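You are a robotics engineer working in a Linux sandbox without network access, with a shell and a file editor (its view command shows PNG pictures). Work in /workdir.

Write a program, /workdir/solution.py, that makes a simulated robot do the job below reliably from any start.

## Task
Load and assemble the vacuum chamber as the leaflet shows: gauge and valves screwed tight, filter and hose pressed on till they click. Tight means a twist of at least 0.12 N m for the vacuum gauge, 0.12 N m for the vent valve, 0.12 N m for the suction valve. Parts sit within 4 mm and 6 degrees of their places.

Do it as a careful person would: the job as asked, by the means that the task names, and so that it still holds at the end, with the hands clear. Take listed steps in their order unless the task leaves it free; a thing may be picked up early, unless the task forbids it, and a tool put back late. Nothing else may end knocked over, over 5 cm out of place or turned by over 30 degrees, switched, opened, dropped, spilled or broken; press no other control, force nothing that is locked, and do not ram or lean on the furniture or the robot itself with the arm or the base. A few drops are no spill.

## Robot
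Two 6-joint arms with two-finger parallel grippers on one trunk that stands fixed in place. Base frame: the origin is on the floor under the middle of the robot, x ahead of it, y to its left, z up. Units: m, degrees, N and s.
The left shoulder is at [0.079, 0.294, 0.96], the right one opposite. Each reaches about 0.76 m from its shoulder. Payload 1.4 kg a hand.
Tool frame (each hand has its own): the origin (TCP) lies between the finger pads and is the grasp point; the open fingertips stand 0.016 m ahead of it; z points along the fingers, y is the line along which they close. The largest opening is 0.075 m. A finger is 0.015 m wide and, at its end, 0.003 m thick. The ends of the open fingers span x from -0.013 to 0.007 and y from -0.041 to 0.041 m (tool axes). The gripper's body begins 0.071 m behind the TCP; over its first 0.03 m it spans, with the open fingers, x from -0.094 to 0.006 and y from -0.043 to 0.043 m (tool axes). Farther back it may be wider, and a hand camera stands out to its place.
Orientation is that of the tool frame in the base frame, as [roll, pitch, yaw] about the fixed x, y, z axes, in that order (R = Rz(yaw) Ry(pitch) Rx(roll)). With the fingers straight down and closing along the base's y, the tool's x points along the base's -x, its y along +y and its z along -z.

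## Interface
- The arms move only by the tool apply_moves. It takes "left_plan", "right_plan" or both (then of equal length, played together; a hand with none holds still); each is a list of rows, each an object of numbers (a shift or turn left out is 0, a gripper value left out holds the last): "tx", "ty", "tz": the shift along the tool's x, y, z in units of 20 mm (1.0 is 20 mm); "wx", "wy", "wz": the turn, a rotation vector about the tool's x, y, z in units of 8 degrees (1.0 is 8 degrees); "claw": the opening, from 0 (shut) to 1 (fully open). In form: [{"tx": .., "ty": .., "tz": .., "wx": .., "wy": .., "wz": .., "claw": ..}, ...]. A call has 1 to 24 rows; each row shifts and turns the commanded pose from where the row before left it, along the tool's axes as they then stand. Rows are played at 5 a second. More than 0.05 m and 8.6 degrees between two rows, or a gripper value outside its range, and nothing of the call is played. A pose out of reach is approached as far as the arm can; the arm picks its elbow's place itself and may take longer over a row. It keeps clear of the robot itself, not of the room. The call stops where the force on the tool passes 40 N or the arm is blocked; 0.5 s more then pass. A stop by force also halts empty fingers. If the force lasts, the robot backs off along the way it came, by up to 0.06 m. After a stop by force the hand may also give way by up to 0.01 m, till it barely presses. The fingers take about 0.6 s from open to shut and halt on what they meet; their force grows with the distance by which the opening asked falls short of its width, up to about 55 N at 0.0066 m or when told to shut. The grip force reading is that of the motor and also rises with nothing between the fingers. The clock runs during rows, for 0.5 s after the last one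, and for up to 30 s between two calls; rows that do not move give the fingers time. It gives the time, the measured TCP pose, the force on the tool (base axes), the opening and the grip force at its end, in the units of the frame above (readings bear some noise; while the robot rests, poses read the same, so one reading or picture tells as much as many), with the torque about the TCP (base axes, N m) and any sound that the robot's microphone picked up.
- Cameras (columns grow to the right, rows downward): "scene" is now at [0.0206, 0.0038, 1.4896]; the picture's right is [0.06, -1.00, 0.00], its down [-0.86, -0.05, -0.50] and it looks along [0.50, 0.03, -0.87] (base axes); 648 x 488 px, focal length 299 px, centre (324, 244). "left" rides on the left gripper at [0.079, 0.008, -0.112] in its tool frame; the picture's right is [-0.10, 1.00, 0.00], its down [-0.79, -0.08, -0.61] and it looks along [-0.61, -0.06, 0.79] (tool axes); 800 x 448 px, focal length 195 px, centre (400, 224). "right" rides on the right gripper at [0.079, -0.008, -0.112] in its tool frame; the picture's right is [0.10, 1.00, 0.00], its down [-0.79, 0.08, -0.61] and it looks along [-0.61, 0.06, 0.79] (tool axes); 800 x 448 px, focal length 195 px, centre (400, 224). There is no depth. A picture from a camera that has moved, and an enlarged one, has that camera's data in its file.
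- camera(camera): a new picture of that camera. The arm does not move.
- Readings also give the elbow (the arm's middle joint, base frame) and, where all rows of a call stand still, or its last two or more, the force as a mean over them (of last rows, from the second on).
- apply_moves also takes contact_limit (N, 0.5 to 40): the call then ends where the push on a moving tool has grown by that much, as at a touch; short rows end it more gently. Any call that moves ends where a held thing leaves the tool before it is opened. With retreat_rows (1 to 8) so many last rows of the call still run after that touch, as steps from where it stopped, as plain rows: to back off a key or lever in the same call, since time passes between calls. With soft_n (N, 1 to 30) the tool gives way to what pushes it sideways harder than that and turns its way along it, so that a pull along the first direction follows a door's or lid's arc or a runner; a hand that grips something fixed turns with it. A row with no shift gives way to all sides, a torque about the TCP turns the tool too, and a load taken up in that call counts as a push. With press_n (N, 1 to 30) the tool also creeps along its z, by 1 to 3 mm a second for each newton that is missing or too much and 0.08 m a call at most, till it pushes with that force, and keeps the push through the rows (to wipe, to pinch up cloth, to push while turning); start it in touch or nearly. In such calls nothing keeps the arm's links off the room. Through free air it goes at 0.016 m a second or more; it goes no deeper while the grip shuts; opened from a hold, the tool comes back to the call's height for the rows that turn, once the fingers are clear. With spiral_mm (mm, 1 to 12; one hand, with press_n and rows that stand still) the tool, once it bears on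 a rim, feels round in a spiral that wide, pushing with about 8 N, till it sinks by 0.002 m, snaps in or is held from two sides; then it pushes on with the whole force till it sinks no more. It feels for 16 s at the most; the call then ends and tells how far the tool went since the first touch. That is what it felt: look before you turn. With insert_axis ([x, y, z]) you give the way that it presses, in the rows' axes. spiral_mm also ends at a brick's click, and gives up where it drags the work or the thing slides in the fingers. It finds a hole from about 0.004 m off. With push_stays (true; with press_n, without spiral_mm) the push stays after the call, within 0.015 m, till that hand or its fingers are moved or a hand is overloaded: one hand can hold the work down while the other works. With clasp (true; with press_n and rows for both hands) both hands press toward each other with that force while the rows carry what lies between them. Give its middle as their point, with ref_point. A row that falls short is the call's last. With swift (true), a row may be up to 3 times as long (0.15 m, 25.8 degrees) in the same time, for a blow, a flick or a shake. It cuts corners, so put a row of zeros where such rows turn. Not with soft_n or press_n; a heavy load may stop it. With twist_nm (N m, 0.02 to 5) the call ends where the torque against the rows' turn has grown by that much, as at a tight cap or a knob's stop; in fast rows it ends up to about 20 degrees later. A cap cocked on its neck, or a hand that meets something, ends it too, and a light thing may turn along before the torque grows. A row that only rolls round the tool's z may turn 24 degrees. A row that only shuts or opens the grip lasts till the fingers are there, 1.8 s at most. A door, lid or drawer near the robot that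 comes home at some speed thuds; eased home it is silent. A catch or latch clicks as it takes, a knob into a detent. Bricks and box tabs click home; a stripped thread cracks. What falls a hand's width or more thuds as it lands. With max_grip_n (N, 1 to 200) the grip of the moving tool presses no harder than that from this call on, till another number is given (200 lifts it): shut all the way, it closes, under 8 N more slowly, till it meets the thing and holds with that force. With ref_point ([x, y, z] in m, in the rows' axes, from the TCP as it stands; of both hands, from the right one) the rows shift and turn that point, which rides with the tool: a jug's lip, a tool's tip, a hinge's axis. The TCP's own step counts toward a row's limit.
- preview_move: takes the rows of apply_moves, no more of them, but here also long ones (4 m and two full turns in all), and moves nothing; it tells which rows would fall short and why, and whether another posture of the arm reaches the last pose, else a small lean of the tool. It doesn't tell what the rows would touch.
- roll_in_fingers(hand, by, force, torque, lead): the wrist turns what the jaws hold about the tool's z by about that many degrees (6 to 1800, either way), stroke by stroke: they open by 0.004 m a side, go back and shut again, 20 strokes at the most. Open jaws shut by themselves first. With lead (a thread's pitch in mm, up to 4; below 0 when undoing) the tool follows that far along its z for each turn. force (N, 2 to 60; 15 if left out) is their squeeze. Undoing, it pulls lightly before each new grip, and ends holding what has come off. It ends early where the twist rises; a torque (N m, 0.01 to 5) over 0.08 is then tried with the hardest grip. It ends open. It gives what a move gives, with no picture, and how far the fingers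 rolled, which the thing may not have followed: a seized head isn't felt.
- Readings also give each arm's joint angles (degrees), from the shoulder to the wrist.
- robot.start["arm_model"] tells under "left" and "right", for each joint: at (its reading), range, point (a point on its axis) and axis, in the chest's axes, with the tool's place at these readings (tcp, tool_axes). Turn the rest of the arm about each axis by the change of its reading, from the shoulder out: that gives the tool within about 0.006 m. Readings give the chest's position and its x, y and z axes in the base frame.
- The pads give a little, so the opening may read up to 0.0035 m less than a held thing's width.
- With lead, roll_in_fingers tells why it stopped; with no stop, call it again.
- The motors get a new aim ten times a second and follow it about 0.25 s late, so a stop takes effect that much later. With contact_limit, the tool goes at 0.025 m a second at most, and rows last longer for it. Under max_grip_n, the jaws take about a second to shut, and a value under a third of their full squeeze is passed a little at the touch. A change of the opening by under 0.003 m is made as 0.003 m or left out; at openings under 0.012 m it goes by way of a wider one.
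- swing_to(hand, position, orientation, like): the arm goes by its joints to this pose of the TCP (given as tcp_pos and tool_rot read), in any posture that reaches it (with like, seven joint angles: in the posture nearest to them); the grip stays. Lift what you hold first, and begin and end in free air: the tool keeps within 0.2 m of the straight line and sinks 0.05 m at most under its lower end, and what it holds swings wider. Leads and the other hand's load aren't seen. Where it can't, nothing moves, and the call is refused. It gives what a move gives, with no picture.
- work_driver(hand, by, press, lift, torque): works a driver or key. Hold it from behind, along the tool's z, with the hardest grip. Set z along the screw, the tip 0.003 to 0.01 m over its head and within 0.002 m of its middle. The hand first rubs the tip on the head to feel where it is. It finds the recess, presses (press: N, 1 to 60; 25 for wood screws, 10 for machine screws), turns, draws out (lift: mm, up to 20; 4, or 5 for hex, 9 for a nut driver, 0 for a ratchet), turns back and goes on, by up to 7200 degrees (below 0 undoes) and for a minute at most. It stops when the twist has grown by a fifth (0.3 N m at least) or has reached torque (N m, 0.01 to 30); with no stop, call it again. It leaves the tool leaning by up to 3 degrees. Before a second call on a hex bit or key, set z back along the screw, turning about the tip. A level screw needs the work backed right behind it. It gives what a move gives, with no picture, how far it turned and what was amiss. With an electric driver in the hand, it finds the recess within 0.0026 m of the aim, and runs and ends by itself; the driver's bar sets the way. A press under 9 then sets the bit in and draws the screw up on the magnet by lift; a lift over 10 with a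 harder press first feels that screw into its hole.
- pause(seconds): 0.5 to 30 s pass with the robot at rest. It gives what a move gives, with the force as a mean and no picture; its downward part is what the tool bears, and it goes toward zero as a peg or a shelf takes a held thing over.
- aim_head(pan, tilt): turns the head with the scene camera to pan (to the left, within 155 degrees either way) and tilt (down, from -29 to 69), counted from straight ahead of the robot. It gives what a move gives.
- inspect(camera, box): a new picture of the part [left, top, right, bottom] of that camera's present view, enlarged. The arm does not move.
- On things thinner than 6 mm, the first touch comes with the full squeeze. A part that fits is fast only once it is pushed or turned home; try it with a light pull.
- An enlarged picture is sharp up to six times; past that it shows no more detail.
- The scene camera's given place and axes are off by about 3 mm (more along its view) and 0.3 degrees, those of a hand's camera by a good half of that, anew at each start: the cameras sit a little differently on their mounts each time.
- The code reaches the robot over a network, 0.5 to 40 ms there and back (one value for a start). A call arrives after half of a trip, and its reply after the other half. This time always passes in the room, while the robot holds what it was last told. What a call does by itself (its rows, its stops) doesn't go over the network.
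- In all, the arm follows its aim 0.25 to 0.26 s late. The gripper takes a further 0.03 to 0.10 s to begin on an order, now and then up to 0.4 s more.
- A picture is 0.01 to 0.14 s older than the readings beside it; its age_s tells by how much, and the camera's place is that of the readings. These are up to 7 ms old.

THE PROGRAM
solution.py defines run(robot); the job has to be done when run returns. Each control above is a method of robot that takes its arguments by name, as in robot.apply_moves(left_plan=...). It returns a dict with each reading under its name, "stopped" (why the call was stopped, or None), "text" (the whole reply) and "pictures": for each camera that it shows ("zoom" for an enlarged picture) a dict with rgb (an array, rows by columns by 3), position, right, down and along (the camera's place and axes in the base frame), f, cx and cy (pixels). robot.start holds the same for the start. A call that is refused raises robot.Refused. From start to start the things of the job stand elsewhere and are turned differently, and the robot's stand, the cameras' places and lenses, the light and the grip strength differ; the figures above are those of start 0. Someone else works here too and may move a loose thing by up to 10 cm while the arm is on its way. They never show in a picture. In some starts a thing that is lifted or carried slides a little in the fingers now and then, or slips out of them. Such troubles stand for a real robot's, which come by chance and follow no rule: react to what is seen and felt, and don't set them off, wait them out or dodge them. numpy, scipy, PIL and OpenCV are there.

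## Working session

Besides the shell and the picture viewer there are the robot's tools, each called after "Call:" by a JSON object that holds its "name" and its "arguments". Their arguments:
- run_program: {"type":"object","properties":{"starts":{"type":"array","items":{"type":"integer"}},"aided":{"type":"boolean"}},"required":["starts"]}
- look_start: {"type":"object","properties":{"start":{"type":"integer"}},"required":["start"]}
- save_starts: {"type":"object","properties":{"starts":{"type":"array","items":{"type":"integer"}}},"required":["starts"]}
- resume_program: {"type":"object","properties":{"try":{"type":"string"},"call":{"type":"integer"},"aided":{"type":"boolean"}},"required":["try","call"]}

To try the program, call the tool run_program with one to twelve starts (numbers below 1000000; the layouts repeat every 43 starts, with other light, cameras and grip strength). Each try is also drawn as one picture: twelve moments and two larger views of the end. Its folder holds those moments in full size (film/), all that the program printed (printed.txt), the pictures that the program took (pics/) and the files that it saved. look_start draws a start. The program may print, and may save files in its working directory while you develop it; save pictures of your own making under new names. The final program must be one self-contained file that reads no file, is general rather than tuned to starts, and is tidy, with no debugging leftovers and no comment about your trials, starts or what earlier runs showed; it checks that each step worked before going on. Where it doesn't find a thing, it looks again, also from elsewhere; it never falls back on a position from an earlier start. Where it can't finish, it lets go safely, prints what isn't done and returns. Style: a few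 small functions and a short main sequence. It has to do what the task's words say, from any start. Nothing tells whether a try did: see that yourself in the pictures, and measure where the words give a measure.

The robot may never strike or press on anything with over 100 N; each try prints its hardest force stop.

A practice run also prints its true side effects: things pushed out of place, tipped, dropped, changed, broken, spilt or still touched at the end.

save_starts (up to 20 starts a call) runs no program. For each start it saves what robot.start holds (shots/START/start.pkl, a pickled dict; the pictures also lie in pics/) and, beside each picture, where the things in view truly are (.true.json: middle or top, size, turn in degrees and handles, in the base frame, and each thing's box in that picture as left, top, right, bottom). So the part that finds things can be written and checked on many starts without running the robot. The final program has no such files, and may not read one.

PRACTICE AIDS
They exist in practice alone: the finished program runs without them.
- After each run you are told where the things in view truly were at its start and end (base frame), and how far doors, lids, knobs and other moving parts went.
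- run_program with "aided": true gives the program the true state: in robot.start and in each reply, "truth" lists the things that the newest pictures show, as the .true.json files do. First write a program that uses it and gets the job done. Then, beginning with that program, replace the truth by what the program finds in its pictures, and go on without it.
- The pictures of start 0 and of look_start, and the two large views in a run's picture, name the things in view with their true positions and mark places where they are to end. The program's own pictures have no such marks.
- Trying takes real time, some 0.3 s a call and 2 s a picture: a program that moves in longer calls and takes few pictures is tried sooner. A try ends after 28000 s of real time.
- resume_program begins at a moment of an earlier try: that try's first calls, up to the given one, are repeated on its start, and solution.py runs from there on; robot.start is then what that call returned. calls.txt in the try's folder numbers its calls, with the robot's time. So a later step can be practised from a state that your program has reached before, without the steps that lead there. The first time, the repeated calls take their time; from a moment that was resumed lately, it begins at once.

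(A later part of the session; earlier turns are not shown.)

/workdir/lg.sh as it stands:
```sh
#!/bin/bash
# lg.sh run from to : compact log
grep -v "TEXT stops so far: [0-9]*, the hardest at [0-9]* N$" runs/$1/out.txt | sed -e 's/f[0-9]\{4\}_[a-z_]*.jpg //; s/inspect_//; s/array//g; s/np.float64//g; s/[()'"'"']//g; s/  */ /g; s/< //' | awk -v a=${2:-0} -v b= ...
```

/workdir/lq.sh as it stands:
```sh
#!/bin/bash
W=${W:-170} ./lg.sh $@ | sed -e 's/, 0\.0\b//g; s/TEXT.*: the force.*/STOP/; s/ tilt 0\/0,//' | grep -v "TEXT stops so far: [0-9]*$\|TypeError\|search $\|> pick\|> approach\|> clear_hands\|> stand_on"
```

Call:
{"name": "run_program", "arguments": {"starts": [0,4,5,7,9,10,14,16,19,20,28,2], "aided": true}}

```text
start 0: the program ran to its end; ended at 1626 s after 923 calls; force stops 1, the hardest at 40 N; side effects: none; picture: runs/040_start0/film.png
truly, at the start (base frame, m): chamber pot middle [0.442, 0.027, 0.782], turned -92.0 degrees; cup carrier middle [0.348, 0.217, 0.774], turned 102.0 degrees; silicone cup middle [0.383, 0.438, 0.769], turned 147.0 degrees; silicone cup middle [0.309, -0.06, 0.769], turned 124.0 degrees; rim gasket middle [0.567, 0.249, 0.747], turned -91.0 degrees; chamber lid middle [0.377, -0.215, 0.76], turned 85.0 degrees; vacuum gauge middle [0.621, 0.072, 0.764], turned -149.0 degrees; vent valve middle [0.636, -0.146, 0.75], turned -26.0 degrees; suction valve middle [0.614, -0.382, 0.756], turned -19.0 degrees; air filter middle [0.519, -0.394, 0.749], turned 116.0 degrees; hose coupler middle [0.433, 0.371, 0.757], turned 164.0 degrees; vacuum hose middle [0.551, 0.272, 0.758]; fittings holder middle [0.564, -0.257, 0.752], turned -92.0 degrees
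truly, at the end (base frame, m): chamber pot middle [0.441, 0.015, 0.782], turned -83.0 degrees; cup carrier middle [0.44, 0.015, 0.78], turned 97.0 degrees; silicone cup middle [0.435, 0.057, 0.779], turned -18.0 degrees; silicone cup middle [0.444, -0.026, 0.779], turned -41.0 degrees; rim gasket middle [0.442, 0.015, 0.821], turned -115.0 degrees; chamber lid middle [0.444, 0.015, 0.842], turned -94.0 degrees; vacuum gauge middle [0.499, 0.012, 0.867], turned 176.0 degrees; vent valve middle [0.411, -0.031, 0.87], turned -104.0 degrees; suction valve middle [0.419, 0.067, 0.87], turned 156.0 degrees; air filter middle [0.413, -0.031, 0.902], turned -175.0 degrees; hose coupler middle [0.419, 0.066, 0.902], turned 2.0 degrees; twine middle [0.2, -0.94, 0.935], turned -90.0 degrees; glue bottle middle [0.0, -0.92, 0.987], turned -80.0 degrees
the lid is not where it was

start 4: the program ran to its end; ended at 1223 s after 671 calls; force stops 0; side effects: none; picture: runs/040_start4/film.png
truly, at the start (base frame, m): chamber pot middle [0.382, 0.069, 0.782], turned -90.0 degrees; cup carrier middle [0.328, 0.263, 0.774], turned -79.0 degrees; silicone cup middle [0.277, 0.427, 0.769], turned -133.0 degrees; silicone cup middle [0.254, 0.037, 0.769], turned 107.0 degrees; rim gasket middle [0.524, 0.311, 0.747], turned -89.0 degrees; chamber lid middle [0.362, -0.164, 0.76], turned -93.0 degrees; vacuum gauge middle [0.56, -0.333, 0.764], turned 44.0 degrees; vent valve middle [0.586, -0.044, 0.75], turned -18.0 degrees; suction valve middle [0.598, -0.14, 0.75], turned 50.0 degrees; air filter middle [0.584, -0.205, 0.749], turned 95.0 degrees; hose coupler middle [0.405, 0.435, 0.763], turned -90.0 degrees; fittings holder middle [0.507, -0.174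, 0.752], turned -88.0 degrees; vacuum hose middle [0.649, 0.395, 0.754]
truly, at the end (base frame, m): chamber pot middle [0.382, 0.069, 0.782], turned -90.0 degrees; cup carrier middle [0.381, 0.071, 0.78], turned -91.0 degrees; silicone cup middle [0.382, 0.113, 0.779], turned 76.0 degrees; silicone cup middle [0.38, 0.028, 0.779], turned -93.0 degrees; rim gasket middle [0.381, 0.07, 0.821], turned 179.0 degrees; chamber lid middle [0.382, 0.07, 0.842], turned -93.0 degrees; vacuum gauge middle [0.438, 0.067, 0.867], turned 98.0 degrees; vent valve middle [0.353, 0.025, 0.87], turned 146.0 degrees; suction valve middle [0.358, 0.119, 0.87], turned 57.0 degrees; air filter middle [0.352, 0.023, 0.902], turned 160.0 degrees; hose coupler middle [0.356, 0.12, 0.902], turned -40.0 degrees; twine middle [0.15, -0.89, 0.935], turned -90.0 degrees; glue bottle middle [-0.05, -0.87, 0.987], turned -80.0 degrees

start 5: the program ran to its end; ended at 1079 s after 431 calls; force stops 0; side effects: vc gasket is still touched; picture: runs/040_start5/film.png
truly, at the start (base frame, m): chamber pot middle [0.413, -0.075, 0.782], turned 93.0 degrees; cup carrier middle [0.246, 0.13, 0.774], turned -150.0 degrees; silicone cup middle [0.273, -0.019, 0.769], turned -93.0 degrees; silicone cup middle [0.224, -0.127, 0.769], turned -31.0 degrees; rim gasket middle [0.481, 0.174, 0.747], turned -81.0 degrees; chamber lid middle [0.308, -0.396, 0.76], turned -25.0 degrees; vacuum gauge middle [0.496, -0.225, 0.78], turned -114.0 degrees; vent valve middle [0.524, -0.321, 0.75], turned -24.0 degrees; suction valve middle [0.308, -0.241, 0.75], turned -168.0 degrees; air filter middle [0.551, -0.265, 0.749], turned 116.0 degrees; hose coupler middle [0.557, 0.004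, 0.751], turned -97.0 degrees; fittings holder middle [0.47, -0.325, 0.752], turned -90.0 degrees; leaflet middle [0.708, -0.269, 0.873], turned -97.0 degrees; vacuum hose middle [0.598, 0.183, 0.756]
truly, at the end (base frame, m): chamber pot middle [0.386, -0.098, 0.782], turned 101.0 degrees; cup carrier middle [0.387, -0.097, 0.78], turned 98.0 degrees; silicone cup middle [0.394, -0.139, 0.779], turned -53.0 degrees; silicone cup middle [0.381, -0.055, 0.779], turned -50.0 degrees; rim gasket middle [0.386, -0.099, 0.836], turned -9.0 degrees; chamber lid middle [0.308, -0.396, 0.76], turned -25.0 degrees; vacuum gauge middle [0.496, -0.225, 0.78], turned -114.0 degrees; vent valve middle [0.524, -0.321, 0.75], turned -24.0 degrees; suction valve middle [0.308, -0.241, 0.75], turned -168.0 degrees; air filter middle [0.551, -0.265, 0.749], turned 116.0 degrees; hose coupler middle [0.508, 0.057, 0.751], turned 119.0 degrees; vacuum hose middle [0.509, 0.199, 0.753]; fittings holder middle [0.47, -0.325, 0.752], turned -90.0 degrees; vacuum pump middle [0.697, 0.112, 0.809], turned -83.0 degrees; leaflet middle [0.708, -0.269, 0.873], turned -97.0 degrees
the carrier is not where it was
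the pot is not where it was
the pot is not where it was
the pot is not where it was
the pot is not where it was
the pot is not where it was
the pot is not where it was
the pot is not where it was

start 7: the program ran to its end; ended at 1702 s after 884 calls; force stops 0; side effects: none; picture: runs/040_start7/film.png
truly, at the start (base frame, m): chamber pot middle [0.411, 0.134, 0.782], turned -90.0 degrees; cup carrier middle [0.33, 0.34, 0.774], turned -99.0 degrees; silicone cup middle [0.274, 0.156, 0.769], turned 84.0 degrees; silicone cup middle [0.272, 0.022, 0.769], turned -94.0 degrees; rim gasket middle [0.525, 0.323, 0.747], turned -89.0 degrees; chamber lid middle [0.312, -0.136, 0.76], turned 114.0 degrees; vacuum gauge middle [0.565, 0.209, 0.76], turned 69.0 degrees; vent valve middle [0.618, -0.173, 0.75], turned -6.0 degrees; suction valve middle [0.45, -0.297, 0.75], turned 80.0 degrees; air filter middle [0.522, -0.191, 0.757], turned -170.0 degrees; hose coupler middle [0.3, 0.461, 0.751], turned 32.0 degrees; vacuum hose middle [0.462, 0.372, 0.758]
truly, at the end (base frame, m): chamber pot middle [0.411, 0.134, 0.782], turned -90.0 degrees; cup carrier middle [0.41, 0.134, 0.78], turned 89.0 degrees; silicone cup middle [0.41, 0.177, 0.779], turned -87.0 degrees; silicone cup middle [0.41, 0.093, 0.779], turned 76.0 degrees; rim gasket middle [0.412, 0.135, 0.821], turned -178.0 degrees; chamber lid middle [0.411, 0.135, 0.842], turned -91.0 degrees; vacuum gauge middle [0.467, 0.135, 0.867], turned -18.0 degrees; vent valve middle [0.384, 0.088, 0.87], turned 129.0 degrees; suction valve middle [0.385, 0.184, 0.87], turned 70.0 degrees; air filter middle [0.382, 0.087, 0.902], turned -149.0 degrees; hose coupler middle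 [0.384, 0.184, 0.902], turned 16.0 degrees; twine middle [0.15, -0.84, 0.935], turned -90.0 degrees; glue bottle middle [-0.05, -0.82, 0.987], turned -80.0 degrees; vacuum hose middle [0.443, 0.243, 0.83]
the lid has slipped out of the fingers
the lid has slid in the fingers
the gauge has slid in the fingers
the filter is not where it was
the filter is not where it was

start 9: the program ran to its end; ended at 1414 s after 758 calls; force stops 0; side effects: none; picture: runs/040_start9/film.png
truly, at the start (base frame, m): chamber pot middle [0.449, 0.041, 0.782], turned 86.0 degrees; cup carrier middle [0.31, 0.232, 0.774], turned -82.0 degrees; silicone cup middle [0.27, 0.058, 0.769], turned -74.0 degrees; silicone cup middle [0.297, -0.043, 0.769], turned 158.0 degrees; rim gasket middle [0.506, 0.255, 0.747], turned -88.0 degrees; chamber lid middle [0.293, -0.225, 0.76], turned -133.0 degrees; vacuum gauge middle [0.516, -0.347, 0.764], turned -177.0 degrees; vent valve middle [0.584, -0.124, 0.75], turned -30.0 degrees; suction valve middle [0.475, -0.198, 0.75], turned -115.0 degrees; air filter middle [0.457, -0.403, 0.749], turned 112.0 degrees; hose coupler middle [0.283, 0.384, 0.751], turned 40.0 degrees; vacuum hose middle [0.496, 0.292, 0.764]; fittings holder middle [0.545, -0.227, 0.752], turned -80.0 degrees
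truly, at the end (base frame, m): chamber pot middle [0.45, 0.041, 0.782], turned 85.0 degrees; cup carrier middle [0.451, 0.042, 0.78], turned -90.0 degrees; silicone cup middle [0.451, 0.001, 0.779], turned -72.0 degrees; silicone cup middle [0.451, 0.083, 0.779], turned -173.0 degrees; rim gasket middle [0.449, 0.042, 0.821], turned 33.0 degrees; chamber lid middle [0.449, 0.042, 0.842], turned -89.0 degrees; vacuum gauge middle [0.505, 0.044, 0.867], turned 109.0 degrees; vent valve middle [0.423, -0.005, 0.87], turned 144.0 degrees; suction valve middle [0.421, 0.09, 0.87], turned 68.0 degrees; air filter middle [0.422, -0.007, 0.902], turned -74.0 degrees; hose coupler middle [0.419, 0.09, 0.902], turned 39.0 degrees; twine middle [0.15, -0.94, 0.935], turned -90.0 degrees; glue bottle middle [-0.05, -0.92, 0.987], turned -80.0 degrees

start 10: the program ran to its end; ended at 1881 s after 1043 calls; force stops 0; side effects: none; picture: runs/040_start10/film.png
truly, at the start (base frame, m): chamber pot middle [0.359, -0.091, 0.782], turned -92.0 degrees; cup carrier middle [0.234, 0.114, 0.774], turned -122.0 degrees; silicone cup middle [0.212, -0.047, 0.769], turned -68.0 degrees; silicone cup middle [0.223, -0.136, 0.769], turned -105.0 degrees; rim gasket middle [0.468, 0.121, 0.747], turned -87.0 degrees; chamber lid middle [0.268, -0.304, 0.76], turned -70.0 degrees; vacuum gauge middle [0.496, -0.073, 0.764], turned -14.0 degrees; vent valve middle [0.508, -0.239, 0.753], turned 2.0 degrees; suction valve middle [0.53, -0.264, 0.75], turned -34.0 degrees; air filter middle [0.532, -0.441, 0.749], turned 18.0 degrees; hose coupler middle [0.257, 0.352, 0.751], turned 173.0 degrees; vacuum hose middle [0.462, 0.227, 0.759]; fittings holder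 middle [0.47, -0.343, 0.752], turned -85.0 degrees; vacuum pump middle [0.662, 0.164, 0.809], turned -91.0 degrees; leaflet middle [0.705, -0.188, 0.873], turned -88.0 degrees
truly, at the end (base frame, m): chamber pot middle [0.36, -0.091, 0.782], turned -93.0 degrees; cup carrier middle [0.36, -0.092, 0.78], turned 87.0 degrees; silicone cup middle [0.358, -0.134, 0.779], turned 39.0 degrees; silicone cup middle [0.363, -0.05, 0.779], turned -119.0 degrees; rim gasket middle [0.36, -0.09, 0.821], turned -19.0 degrees; chamber lid middle [0.36, -0.089, 0.842], turned -90.0 degrees; vacuum gauge middle [0.416, -0.089, 0.867], turned 71.0 degrees; vent valve middle [0.334, -0.137, 0.87], turned 120.0 degrees; suction valve middle [0.333, -0.039, 0.87], turned 142.0 degrees; air filter middle [0.332, -0.138, 0.902], turned -2.0 degrees; hose coupler middle [0.332, -0.041, 0.902], turned 57.0 degrees; fittings holder middle [0.47, -0.343, 0.752], turned -85.0 degrees
no hand can get at the vent valve
the suction valve is not where it was
the suction valve is not where it was

start 14: the program ran to its end; ended at 2003 s after 1027 calls; force stops 2, the hardest at 40 N; side effects: vc coupler is still touched; picture: runs/040_start14/film.png
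truly, at the start (base frame, m): chamber pot middle [0.375, 0.115, 0.782], turned -90.0 degrees; cup carrier middle [0.28, 0.3, 0.774], turned 2.0 degrees; silicone cup middle [0.245, 0.094, 0.769], turned 50.0 degrees; silicone cup middle [0.227, 0.003, 0.769], turned -128.0 degrees; rim gasket middle [0.474, 0.361, 0.747], turned -83.0 degrees; chamber lid middle [0.26, -0.177, 0.76], turned -71.0 degrees; vacuum gauge middle [0.503, 0.084, 0.764], turned 143.0 degrees; vent valve middle [0.343, -0.03, 0.75], turned 97.0 degrees; suction valve middle [0.446, -0.181, 0.75], turned 109.0 degrees; air filter middle [0.509, -0.261, 0.749], turned -45.0 degrees; hose coupler middle [0.529, 0.189, 0.751], turned -135.0 degrees; vacuum hose middle [0.599, 0.379, 0.756]; fittings holder middle [0.51, -0.104, 0.752], turned -91.0 degrees
truly, at the end (base frame, m): chamber pot middle [0.375, 0.115, 0.782], turned -90.0 degrees; cup carrier middle [0.377, 0.114, 0.78], turned -91.0 degrees; silicone cup middle [0.378, 0.156, 0.779], turned 29.0 degrees; rim gasket middle [0.376, 0.114, 0.821], turned -24.0 degrees; chamber lid middle [0.375, 0.115, 0.842], turned -93.0 degrees; vacuum gauge middle [0.431, 0.112, 0.867], turned -172.0 degrees; suction valve middle [0.351, 0.165, 0.87], turned 67.0 degrees; hose coupler middle [0.35, 0.165, 0.904], turned -122.0 degrees; vacuum hose middle [0.492, 0.298, 0.814]; twine middle [0.1, -0.84, 0.935], turned -90.0 degrees; fittings holder middle [0.51, -0.104, 0.752], turned -91.0 degrees; leaflet middle [0.697, 0.002, 0.873], turned -95.0 degrees; glue bottle middle [-0.1, -0.82, 0.987], turned -80.0 degrees; vacuum pump middle [0.72, 0.342, 0.809], turned -74.0 degrees; tape measure middle [0.12, -0.97, 0.933], turned -70.0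 degrees
the coupler has left its nipple
the left arm was stopped: stopped in row 17 (left hand): the force on the tool passed its limit at 40 N (the readings are from after the stop); the commanded pose is now the measured one
no hand can take the coupler toward its place
the coupler has left its nipple
the coupler has left its nipple
the left arm was stopped: stopped in row 12 (left hand): the force on the tool passed its limit at 40 N (the readings are from after the stop); the commanded pose is now the measured one

start 16: the program ran to its end; ended at 1295 s after 686 calls; force stops 0; side effects: none; picture: runs/040_start16/film.png
truly, at the start (base frame, m): chamber pot middle [0.381, -0.004, 0.782], turned -93.0 degrees; cup carrier middle [0.289, 0.184, 0.774], turned 3.0 degrees; silicone cup middle [0.221, 0.04, 0.769], turned -52.0 degrees; silicone cup middle [0.218, -0.106, 0.769], turned -98.0 degrees; rim gasket middle [0.47, 0.19, 0.747], turned -90.0 degrees; chamber lid middle [0.293, -0.26, 0.76], turned 13.0 degrees; vacuum gauge middle [0.385, -0.428, 0.764], turned -8.0 degrees; vent valve middle [0.497, -0.417, 0.766], turned -161.0 degrees; suction valve middle [0.509, -0.221, 0.764], turned -21.0 degrees; air filter middle [0.535, -0.128, 0.749], turned -161.0 degrees; hose coupler middle [0.337, 0.371, 0.753], turned 84.0 degrees; fittings holder middle [0.474, -0.295, 0.752], turned -87.0 degrees; vacuum hose middle [0.578, 0.277, 0.753]; vacuum pump middle [0.673, 0.123, 0.809], turned -98.0 degrees; leaflet middle [0.673, -0.222, 0.873], turned -92.0 degrees
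truly, at the end (base frame, m): chamber pot middle [0.381, -0.004, 0.782], turned -93.0 degrees; cup carrier middle [0.382, -0.004, 0.78], turned -93.0 degrees; silicone cup middle [0.386, 0.038, 0.779], turned -167.0 degrees; silicone cup middle [0.38, -0.047, 0.779], turned -52.0 degrees; rim gasket middle [0.381, -0.003, 0.821], turned -76.0 degrees; chamber lid middle [0.381, -0.003, 0.842], turned -94.0 degrees; vacuum gauge middle [0.437, -0.007, 0.867], turned 66.0 degrees; vent valve middle [0.348, -0.049, 0.87], turned -114.0 degrees; suction valve middle [0.357, 0.049, 0.87], turned 165.0 degrees; air filter middle [0.35, -0.05, 0.902], turned 129.0 degrees; hose coupler middle [0.357, 0.047, 0.902], turned -23.0 degrees; twine middle [0.1, -0.99, 0.935], turned -90.0 degrees

start 19: the program ran to its end; ended at 1639 s after 886 calls; force stops 0; side effects: none; picture: runs/040_start19/film.png
truly, at the start (base frame, m): chamber pot middle [0.425, 0.115, 0.782], turned -90.0 degrees; cup carrier middle [0.311, 0.314, 0.774], turned -154.0 degrees; silicone cup middle [0.296, 0.148, 0.769], turned -117.0 degrees; silicone cup middle [0.256, 0.063, 0.769], turned -165.0 degrees; rim gasket middle [0.534, 0.344, 0.747], turned -93.0 degrees; chamber lid middle [0.347, -0.179, 0.76], turned -12.0 degrees; vacuum gauge middle [0.559, 0.09, 0.764], turned 27.0 degrees; vent valve middle [0.47, -0.01, 0.752], turned -155.0 degrees; suction valve middle [0.598, -0.012, 0.75], turned 56.0 degrees; air filter middle [0.543, -0.295, 0.749], turned 145.0 degrees; hose coupler middle [0.55, 0.214, 0.751], turned -21.0 degrees; fittings holder middle [0.52, -0.125, 0.752], turned -90.0 degrees
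truly, at the end (base frame, m): chamber pot middle [0.402, 0.178, 0.782], turned -85.0 degrees; cup carrier middle [0.404, 0.178, 0.78], turned 96.0 degrees; silicone cup middle [0.4, 0.219, 0.779], turned -68.0 degrees; silicone cup middle [0.408, 0.136, 0.779], turned 10.0 degrees; rim gasket middle [0.403, 0.179, 0.821], turned -86.0 degrees; chamber lid middle [0.404, 0.18, 0.842], turned -84.0 degrees; vacuum gauge middle [0.46, 0.186, 0.867], turned 116.0 degrees; vent valve middle [0.381, 0.127, 0.87], turned -33.0 degrees; suction valve middle [0.372, 0.224, 0.87], turned 77.0 degrees; air filter middle [0.381, 0.128, 0.902], turned -179.0 degrees; hose coupler middle [0.371, 0.225, 0.902], turned -112.0 degrees; twine middle [0.15, -0.84, 0.935], turned -90.0 degrees; glue bottle middle [-0.05, -0.82, 0.987], turned -80.0 degrees; tape measure middle [0.17, -0.97, 0.933], turned -70.0 degrees
the carrier has slipped out of the fingers
the gauge has slipped out of the fingers
the vent valve has slipped out of the fingers

start 20: the program ran to its end; ended at 1804 s after 993 calls; force stops 0; side effects: none; picture: runs/040_start20/film.png
truly, at the start (base frame, m): chamber pot middle [0.352, 0.013, 0.782], turned 87.0 degrees; cup carrier middle [0.281, 0.252, 0.774], turned -99.0 degrees; silicone cup middle [0.227, -0.147, 0.769], turned 62.0 degrees; silicone cup middle [0.361, -0.137, 0.769], turned -12.0 degrees; rim gasket middle [0.47, 0.24, 0.747], turned -90.0 degrees; chamber lid middle [0.293, -0.29, 0.76], turned -98.0 degrees; vacuum gauge middle [0.536, -0.314, 0.764], turned -9.0 degrees; vent valve middle [0.533, -0.139, 0.76], turned -66.0 degrees; suction valve middle [0.457, -0.386, 0.75], turned -134.0 degrees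; air filter middle [0.424, -0.138, 0.749], turned 149.0 degrees; hose coupler middle [0.504, 0.112, 0.751], turned 138.0 degrees; fittings holder middle [0.47, -0.225, 0.752], turned -90.0 degrees; vacuum hose middle [0.552, 0.014, 0.758]; leaflet middle [0.707, -0.13, 0.873], turned -98.0 degrees
truly, at the end (base frame, m): chamber pot middle [0.353, 0.013, 0.782], turned 87.0 degrees; cup carrier middle [0.352, 0.013, 0.78], turned 90.0 degrees; silicone cup middle [0.352, 0.055, 0.779], turned -48.0 degrees; silicone cup middle [0.352, -0.029, 0.779], turned 159.0 degrees; rim gasket middle [0.353, 0.013, 0.821], turned -50.0 degrees; chamber lid middle [0.354, 0.013, 0.842], turned -90.0 degrees; vacuum gauge middle [0.41, 0.013, 0.867], turned 57.0 degrees; vent valve middle [0.324, -0.035, 0.87], turned -105.0 degrees; suction valve middle [0.327, 0.063, 0.87], turned 123.0 degrees; air filter middle [0.325, -0.035, 0.902], turned -104.0 degrees; hose coupler middle [0.266, 0.064, 0.769], turned -93.0 degrees; vacuum hose middle [0.465, 0.047, 0.806]; fittings holder middle [0.47, -0.225, 0.752], turned -90.0 degrees; twine middle [0.1, -0.94, 0.935], turned -90.0 degrees
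the filter has slipped out of the fingers
the coupler has left its nipple
the coupler is not where it was
the coupler is not where it was
no hand can get at the coupler
the coupler is not where it was
the coupler is not where it was
the fingers missed the coupler

start 28: the program ran to its end; ended at 1607 s after 844 calls; force stops 0; side effects: none; picture: runs/040_start28/film.png
truly, at the start (base frame, m): chamber pot middle [0.435, 0.001, 0.782], turned -85.0 degrees; cup carrier middle [0.372, 0.215, 0.774], turned 70.0 degrees; silicone cup middle [0.272, 0.055, 0.769], turned 130.0 degrees; silicone cup middle [0.3, -0.069, 0.769], turned 5.0 degrees; rim gasket middle [0.595, 0.223, 0.747], turned -90.0 degrees; chamber lid middle [0.387, -0.223, 0.76], turned -76.0 degrees; vacuum gauge middle [0.625, -0.145, 0.764], turned -106.0 degrees; vent valve middle [0.542, -0.351, 0.763], turned 151.0 degrees; suction valve middle [0.631, -0.075, 0.75], turned -173.0 degrees; air filter middle [0.516, -0.153, 0.757], turned -159.0 degrees; hose coupler middle [0.423, 0.378, 0.754], turned 161.0 degrees; fittings holder middle [0.573, -0.237, 0.752], turned -86.0 degrees
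truly, at the end (base frame, m): chamber pot middle [0.436, 0.001, 0.782], turned -86.0 degrees; cup carrier middle [0.437, -0.001, 0.78], turned 94.0 degrees; silicone cup middle [0.434, 0.041, 0.779], turned 134.0 degrees; silicone cup middle [0.44, -0.043, 0.779], turned 124.0 degrees; rim gasket middle [0.436, 0.002, 0.821], turned -85.0 degrees; chamber lid middle [0.436, 0.003, 0.842], turned -86.0 degrees; vacuum gauge middle [0.492, 0.007, 0.867], turned -135.0 degrees; vent valve middle [0.41, -0.049, 0.87], turned -45.0 degrees; suction valve middle [0.406, 0.05, 0.87], turned 123.0 degrees; air filter middle [0.412, -0.048, 0.902], turned -128.0 degrees; hose coupler middle [0.404, 0.049, 0.902], turned 32.0 degrees; twine middle [0.2, -0.94, 0.935], turned -90.0 degrees; glue bottle middle [0.0, -0.92, 0.987], turned -80.0 degrees
the carrier has slipped out of the fingers
the second cup is not where it was
no hand can take the suction valve toward its place
the vent valve has slipped out of the fingers

start 2: the program ran to its end; ended at 1173 s after 555 calls; force stops 0; side effects: none; picture: runs/040_start2/film.png
truly, at the start (base frame, m): chamber pot middle [0.364, -0.063, 0.782], turned -89.0 degrees; cup carrier middle [0.284, 0.14, 0.774], turned 97.0 degrees; silicone cup middle [0.205, -0.038, 0.769], turned -68.0 degrees; silicone cup middle [0.322, -0.205, 0.769], turned -72.0 degrees; rim gasket middle [0.479, 0.156, 0.747], turned -91.0 degrees; chamber lid middle [0.292, -0.354, 0.76], turned -10.0 degrees; vacuum gauge middle [0.593, -0.16, 0.764], turned -107.0 degrees; vent valve middle [0.435, -0.481, 0.75], turned -102.0 degrees; suction valve middle [0.514, -0.07, 0.75], turned 99.0 degrees; air filter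 middle [0.543, -0.409, 0.749], turned 104.0 degrees; hose coupler middle [0.346, 0.3, 0.757], turned 101.0 degrees; fittings holder middle [0.466, -0.325, 0.752], turned -95.0 degrees; leaflet middle [0.72, -0.203, 0.873], turned -84.0 degrees; vacuum hose middle [0.549, 0.285, 0.753]
truly, at the end (base frame, m): chamber pot middle [0.365, -0.063, 0.782], turned -89.0 degrees; cup carrier middle [0.364, -0.064, 0.78], turned -89.0 degrees; silicone cup middle [0.364, -0.107, 0.779], turned 13.0 degrees; silicone cup middle [0.363, -0.022, 0.779], turned -110.0 degrees; rim gasket middle [0.366, -0.064, 0.821], turned -59.0 degrees; chamber lid middle [0.367, -0.064, 0.842], turned -86.0 degrees; vacuum gauge middle [0.316, -0.29, 0.76], turned -112.0 degrees; vent valve middle [0.344, -0.113, 0.87], turned 145.0 degrees; suction valve middle [0.337, -0.019, 0.87], turned 54.0 degrees; air filter middle [0.543, -0.409, 0.749], turned 104.0 degrees; hose coupler middle [0.346, 0.3, 0.757], turned 101.0 degrees; fittings holder middle [0.466, -0.325, 0.752], turned -95.0 degrees; leaflet middle [0.72, -0.203, 0.873], turned -84.0 degrees
the gauge is not where it was
the right arm was stopped: out of reach
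the right hand was stopped
the right arm was stopped: out of reach
the right arm was stopped: out of reach
the right hand was stopped
the right arm was stopped: out of reach
the right arm was stopped: out of reach
```

```bash
cd /workdir; W=200 ./lq.sh 040_start5 30 440 | grep -v "place \|load \|STATE\|line_up\|let_go\|home_in" | cut -c1-175 | awk '/best_draw/{f=1} f' | head -60; echo; W=200 ./lq.sh 040_start0 30 930 | grep  "best_draw\|MISHAP\|TROUBLE\|survey\|true_up\|DONE\|chamber .* \(carrier\|pot\)" | cut -c1-165 | head -70
```

```text
[121 282s] > best_draw
[121 282s] best_draw right [ 354. -126. 826.] pitch -10 yaw 135, [-20. , -34.6, 0. ]
[124 323s] chamber right carrier [0.55, 0.64, 0.79, 0.43], [-2.6 2.5 0. ] yaw -88.8/90.0, None
[136 347s] TROUBLE in chamber the carrier is not where it was
[136 347s] chamber right carrier [0.1, 0.15, 0.05, 0.12], [ 5.4 -6.8 0. ] yaw -88.8/98.0, None
[136 347s] MISHAP the carrier is not where it was do_stage/attempt/attempt/draw_pot_off/chamber
[150 361s] survey gask 3 pump ? leaf 17 lid 5 pot 2 hold 4 gaug 6 suct 5 vent 6 filt 6 coup 8
[150 361s] FWD coupler cpu 249
[150 361s] FWD gauge cpu 251
[150 361s] FWD suction valve cpu 254
[150 361s] FWD vent valve cpu 256
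[150 361s] FWD filter cpu 257
[150 361s] > draw_out gasket
[152 395s] part left gasket [0.74], [-5.5 1.5 -0.5] tilt 0/0
[154 399s] part left gasket [0.76], [-5.8 1.4 -0. ] tilt 1/0
[154 399s] approach gasket left [496. 253. 760.] pitch 0 yaw -15 cost 0.5 open 37 hold [20.7 77.3 19.5] -> left [441. 235. 760.] pitch 0 yaw -15
[173 415s] survey gask 3 pump ? leaf 17 lid 4 pot 2 hold 4 gaug 6 suct 5 vent 6 filt 6 coup 9
[173 415s] > draw_out gasket
[175 448s] part left gasket [0.74], [-3.9 2.9 0.4] tilt 0/0
[178 456s] part left gasket [0.74], [-5.6 2.5 0.1] tilt 1/0
[178 456s] approach gasket left [493. 201. 760.] pitch -0 yaw -60 cost 0.5 open 37 hold [69.3 40. 19.5] -> left [437. 184. 760.] pitch 0 yaw -60
[197 473s] survey gask 2 pump ? leaf 17 lid 4 pot 2 hold 4 gaug 7 suct 5 vent 6 filt 6 coup 10
[200 505s] part left gasket [0.7], [-3.6 1.7 1.1] tilt 0/0
[203 513s] part left gasket [0.71], [-3.5 2.2 1.2] tilt 0/0
[203 513s] approach gasket left [450. 122. 761.] pitch -0 yaw -105 cost 0.6 open 37 hold [ 77.3 -20.7 19.5] -> left [338. -32. 834.] pitch 0 yaw 35
[211 526s] chamber left pot [0.54, 0.37, 0.09, 0.11], [-6.7 -3.9 4.3] yaw -90.0/101.0, rel [-35.6 45.4 123.2]
[217 541s] TROUBLE in chamber the pot is not where it was
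[217 541s] chamber left pot [0.37, 0.39, 0.12, 0.11], [-6.7 -3.9 4.3] yaw -90.0/101.0, rel [-0.5 -0.2 90.2]
[217 541s] > put_back left
[235 562s] survey gask 1 pump ? leaf 17 lid 4 pot 2 hold 4 gaug 6 suct 5 vent 6 filt 6 coup 10
[237 594s] part left gasket [0.63], [-5.3 2. -1.7] tilt 2/3
[240 602s] part left gasket [0.8], [-5.6 1.9 -0.3] tilt 3/3
[240 602s] approach gasket left [439. 147. 767.] pitch 9 yaw -60 cost 0.4 open 37 hold [69.3 40. 19.5] -> left [397. -19. 835.] pitch 10 yaw -10
[247 613s] chamber left pot [0.5, 0.52, 0.17, 0.13], [-5.6 -2.1 4.5] yaw -90.0/101.0, rel [-44.2 34. 125.7]
[252 625s] chamber left pot [0.54, 0.34, 0.13, 0.1], [-5.4 -2.2 4.7] yaw -90.0/101.0, rel [ 0. -1. 89.6]
[257 636s] TROUBLE in chamber the pot is not where it was
[257 636s] chamber left pot [0.36, 0.24, 0.16, 0.09], [-5.4 -2.2 4.7] yaw -90.0/101.0, rel [ 0.6 -0.7 91.5]
[257 636s] > put_back left
[273 655s] survey gask 3 pump ? leaf 17 lid 4 pot 5 hold 4 gaug 6 suct 5 vent 6 filt 6 coup 10
[275 688s] part left gasket [0.77], [-7.1 1.3 1.6] tilt 0/0
[279 701s] part left gasket [0.77], [-7.2 2. 1.9] tilt 0/0
[279 701s] approach gasket left [392. 155. 762.] pitch 0 yaw -15 cost 0.5 open 37 hold [20.7 77.3 19.5] -> left [324. -44. 836.] pitch 0 yaw 45
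[286 712s] chamber left pot [0.56, 0.4, 0.14, 0.15], [-6.6 -4.2 4.3] yaw -90.0/101.0, rel [-39.5 35.5 130.8]
[291 724s] TROUBLE in chamber the pot is not where it was
[291 724s] chamber left pot [0.27, 0.29, 0.1, 0.14], [-6.6 -4.2 4.3] yaw -90.0/101.0, rel [-0.1 0.7 90. ]
[291 724s] > put_back left
[307 742s] survey gask 3 pump ? leaf 17 lid 4 pot 2 hold 4 gaug 6 suct 5 vent 6 filt 6 coup 10
[309 776s] part left gasket [0.77], [-7.6 1. 1.7] tilt 0/0
[312 785s] part left gasket [0.77], [-7.7 1.4 2. ] tilt 0/0
[312 785s] approach gasket left [390. 156. 762.] pitch 0 yaw -15 cost 0.5 open 37 hold [20.7 77.3 19.5] -> left [337. -32. 835.] pitch 0 yaw 35
[320 798s] chamber left pot [0.55, 0.38, 0.12, 0.14], [-5.9 -4.8 3.9] yaw -90.0/101.0, rel [-40.2 37.2 129.3]
[326 814s] TROUBLE in chamber the pot is not where it was
[326 814s] chamber left pot [0.24, 0.24, 0.09, 0.12], [-5.9 -4.8 3.9] yaw -90.0/101.0, rel [-1.2 -0.2 91.4]
[326 814s] > put_back left
[343 834s] survey gask 2 pump ? leaf 17 lid 4 pot 2 hold 4 gaug 7 suct 5 vent 6 filt 6 coup 10
[345 867s] part left gasket [0.77], [-6.8 1.7 1.7] tilt 0/0
[348 876s] part left gasket [0.77], [-6.8 2.6 1.9] tilt 0/0
[348 876s] approach gasket left [389. 159. 761.] pitch -0 yaw -15 cost 0.6 open 37 hold [20.7 77.3 19.5] -> left [338. -32. 835.] pitch 0 yaw 35
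[356 889s] chamber left pot [0.53, 0.31, 0.14, 0.14], [-6.3 -3.8 3.6] yaw -90.0/101.0, rel [-34.7 39.7 125.8]
[363 908s] TROUBLE in chamber the pot is not where it was

[43 97s] chamber left pot [0.54], [-0.5 -6.6 5.9] yaw -92.5/-92.0, rel [ 34.5 -43.5 109.1]
[50 115s] chamber left pot [0.67], [ 0.2 -6.1 5.6] yaw -92.5/-92.0, rel [ 0.5 -0.6 94.5]
[55 124s] chamber left pot [0.63], [-0.2 -6.3 6.6] yaw -92.5/-92.0, None
[56 124s] DONE carrier cpu 44
[70 158s] chamber left carrier [0.68, 0.55], [-1.8 -7.6 2.8] yaw 86.4/87.0, rel [ 43.7 -0.5 103.9]
[74 166s] chamber left carrier [0.58, 0.46], [-1.4 -7.6 2.6] yaw 86.3/87.0, rel [41.8 0.2 22.1]
[79 172s] chamber left carrier [0.6, 0.55], [-0.7 -6.2 4.3] yaw 87.6/87.0, None
[80 172s] DONE first cup cpu 49
[93 218s] chamber left carrier [0.57, 0.8, 0.35], [ 0.3 -9.9 3.2] yaw 87.2/87.0, rel [-35.1 3.7 94.3]
[98 230s] chamber left carrier [0.48, 0.64, 0.29], [ -1. -11.3 2.3] yaw 87.2/87.0, rel [-40.5 -2.2 22.7]
[102 237s] chamber left carrier [0.5, 0.81, 0.3], [ -1.2 -10.9 2.3] yaw 87.1/87.0, rel [-42. -0.3 22.6]
[107 244s] chamber left carrier [0.5, 0.81, 0.37], [ 0.1 -10.2 3.8] yaw 87.2/87.0, None
[108 244s] DONE second cup cpu 74
[119 251s] survey gask 7 pump ? leaf 15 lid 7 pot 8 hold 7 gaug 7 suct 6 vent 10 filt 387 coup 8
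[184 369s] survey gask 7 pump ? leaf 15 lid 7 pot 8 hold 7 gaug 7 suct 7 vent 10 filt 388 coup 10
[208 429s] survey gask 6 pump ? leaf 15 lid 7 pot 8 hold 7 gaug 7 suct 7 vent 10 filt 11 coup 11
[220 483s] chamber left pot [0.57, 0.47, 0.87, 0.76], [-2.6 -8.8 5.9] yaw -94.0/-92.0, rel [-17.3 48.3 125.2]
[225 495s] chamber left pot [0.59, 0.48, 0.77, 0.84], [-2.3 -8.4 5.4] yaw -94.0/-92.0, rel [-0.3 0.2 90.5]
[230 500s] chamber left pot [0.34, 0.45, 0.84, 0.81], [-2.3 -7.2 5.7] yaw -94.0/-92.0, None
[231 500s] DONE gasket cpu 221
[265 574s] DONE lid cpu 227
[276 580s] survey pump ? leaf 15 pot 6 hold 7 gaug 7 suct 7 vent 10 filt 11 coup 11
[434 837s] > true_up lid
[434 837s] DONE gauge cpu 270
[564 1041s] > true_up lid
[564 1041s] DONE suction valve cpu 284
[662 1202s] TROUBLE in chamber the lid is not where it was
[662 1202s] TROUBLE in tighten the lid is not where it was
[662 1202s] MISHAP the lid is not where it was do_stage/attempt/attempt/screw_on/tighten/chamber
[676 1212s] survey pump ? leaf 15 pot 8 hold 7 filt 11 coup 11
[757 1335s] > true_up lid
[776 1383s] DONE vent valve cpu 340
[870 1530s] > true_up lid
[870 1530s] DONE filter cpu 388
[921 1620s] > true_up lid
[921 1620s] DONE coupler cpu 396
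```

```bash
cd /workdir && W=200 ./lq.sh 040_start2 30 560 | grep -v "place \|load \|STATE\|line_up\|let_go\|home_in\|wind\|chamber" | cut -c1-185 | awk '/DONE lid/{f=1} f' | head -70
```

```text
[187 447s] DONE lid cpu 163
[196 452s] survey pump ? leaf 22 pot 3 hold 8 gaug 5 suct 4 vent 6 filt 6 coup 6
[196 452s] > start_thread gauge lid
[198 488s] part right gauge [0.62], [-1.1 -2.9 -1.7] tilt 180/180
[201 508s] part right gauge [0.62], [-0.8 -4.3 -3. ] tilt 180/180
[201 508s] approach gauge right [ 587. -167. 754.] pitch 40 yaw 27 cost 2.2 open 72 hold [ 4.1 -4.1 31.1] -> right [ 296. -273. 775.] pitch -36 yaw -60
[205 514s] > lay_down right
[217 549s] TROUBLE in part the gauge is not where it was
[217 549s] part left gauge [0.06], [-16. 10. 10.6] tilt 104/68
[217 549s] TROUBLE in approach the gauge is not where it was
[217 549s] TROUBLE in start_thread the gauge is not where it was
[217 549s] MISHAP the gauge is not where it was do_stage/attempt/attempt/screw_on/start_thread/bring/fetch/approach/part
[230 562s] survey pump ? leaf 22 pot 3 hold 8 gaug 4 suct 4 vent 6 filt 6 coup 6
[230 562s] > start_thread suction valve lid
[232 595s] part left suction valve [0.79], [-2.9 -5.7 4.5] tilt 91/91
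[235 607s] part left suction valve [0.79], [-3.2 -5.4 5.1] tilt 91/91
[235 607s] approach suction valve left [325. 120. 762.] pitch 41 yaw -39 cost 2.1 open 48 hold [-3.3 6.1 35.8] -> left [335. -15. 888.] pitch -50 yaw 63
[262 642s] sits left suction valve lid True, [0.62], [-3.9 -7.9 3.9] [-0.3, -0.7, 0. ]
[262 642s] > tighten suction valve lid
[262 642s] best_stroke suction valve left [331. -27. 879.] pitch 0 yaw 70, 180
[346 769s] sits left suction valve lid True, [0.36], [-2.9 -6.7 3.2] [-1., 0., 0.]
[347 769s] > true_up lid
[347 769s] DONE suction valve cpu 274
[347 769s] > start_thread vent valve lid
[351 781s] part right vent valve [0.83], [ 0.6 -6.6 -1.6] tilt 91/91
[355 793s] part right vent valve [0.8], [ 0.3 -8.1 -1.9] tilt 91/91
[355 793s] approach vent valve right [ 433. -490. 757.] pitch 41 yaw -14 cost 3.4 open 31 hold [-3.8 -7.1 28.7] -> right [ 345. -130. 880.] pitch -50 yaw -64
[382 829s] sits right vent valve lid True, [0.57], [ 1.6 -6.1 0.8] [0.1, 0.8, 0. ]
[382 829s] > tighten vent valve lid
[382 829s] best_stroke vent valve right [ 344. -120. 875.] pitch 0 yaw 152, 180
[460 955s] sits right vent valve lid True, [0.3], [-1.9 -8.3 2.8] [ 0.4, -0.5, 0. ]
[461 955s] > true_up lid
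[461 955s] DONE vent valve cpu 289
[461 955s] > start_thread gauge lid
[462 962s] TEXT right hand out of reach, approached as far as the arm can: row 23 row 23: the arm would meet the robots body; short by 0.012 m and 0.0 degrees
[463 963s] TROUBLE in approach the right arm was stopped: out of reach
[463 963s] TROUBLE in start_thread the right arm was stopped: out of reach
[463 963s] MISHAP the right arm was stopped: out of reach do_stage/attempt/attempt/screw_on/start_thread/bring/fetch/approach/hover/travel
[475 970s] survey pump ? leaf 22 pot 9 hold 8 gaug 5 filt 6 coup 6
[475 970s] > start_thread gauge lid
[477 993s] part right gauge [0.89], [ 1. -2.7 -0.6] tilt 68/68
[481 1005s] TEXT right hand out of reach, approached as far as the arm can: row 1 row 1: the arm would meet the robots body; short by 0.009 m and 0.0 degrees
[482 1006s] TROUBLE in approach the right hand was stopped
[482 1006s] TROUBLE in start_thread the right hand was stopped
[494 1013s] survey pump ? leaf 22 pot 9 hold 8 gaug 5 filt 7 coup 6
[494 1013s] > start_thread gauge lid
[495 1035s] TEXT right hand out of reach, approached as far as the arm can: row 13 row 13: the arm would meet the robots body; short by 0.004 m and 1.0 degrees
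[496 1036s] TROUBLE in approach the right arm was stopped: out of reach
[496 1036s] TROUBLE in start_thread the right arm was stopped: out of reach
[496 1036s] MISHAP the right arm was stopped: out of reach do_stage/attempt/attempt/screw_on/start_thread/bring/fetch/approach/hover/travel
[508 1043s] survey pump ? leaf 22 pot 9 hold 8 gaug 5 filt 5 coup 6
[508 1043s] > start_thread gauge lid
[509 1075s] TEXT right hand out of reach, approached as far as the arm can: row 13 row 13: the arm would meet the robots body; short by 0.006 m and 1.0 degrees
[510 1076s] TROUBLE in approach the right arm was stopped: out of reach
[510 1076s] TROUBLE in start_thread the right arm was stopped: out of reach
[510 1076s] MISHAP the right arm was stopped: out of reach do_stage/attempt/attempt/screw_on/start_thread/bring/fetch/approach/hover/travel
[522 1083s] survey pump ? leaf 22 pot 9 hold 8 gaug 5 filt 6 coup 6
[522 1083s] > start_thread gauge lid
[524 1106s] part right gauge [0.89], [ 1. -2.6 -0.4] tilt 68/68
[525 1110s] TEXT right hand out of reach, approached as far as the arm can: row 10 row 10: the arm would meet the robots body; short by 0.004 m and 1.0 degrees
[526 1111s] TROUBLE in approach the right hand was stopped
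[526 1111s] TROUBLE in start_thread the right hand was stopped
[538 1118s] survey pump ? leaf 22 pot 9 hold 8 gaug 5 filt 6 coup 6
[538 1118s] > start_thread gauge lid
[539 1141s] TEXT right hand out of reach, approached as far as the arm can: row 13 row 13: the arm would meet the robots body; short by 0.006 m and 1.0 degrees
[540 1142s] TROUBLE in approach the right arm was stopped: out of reach
[540 1142s] TROUBLE in start_thread the right arm was stopped: out of reach
[540 1142s] MISHAP the right arm was stopped: out of reach do_stage/attempt/attempt/screw_on/start_thread/bring/fetch/approach/hover/travel
[552 1149s] survey pump ? leaf 22 pot 9 hold 8 gaug 5 filt 5 coup 6
[552 1149s] > start_thread gauge lid
```

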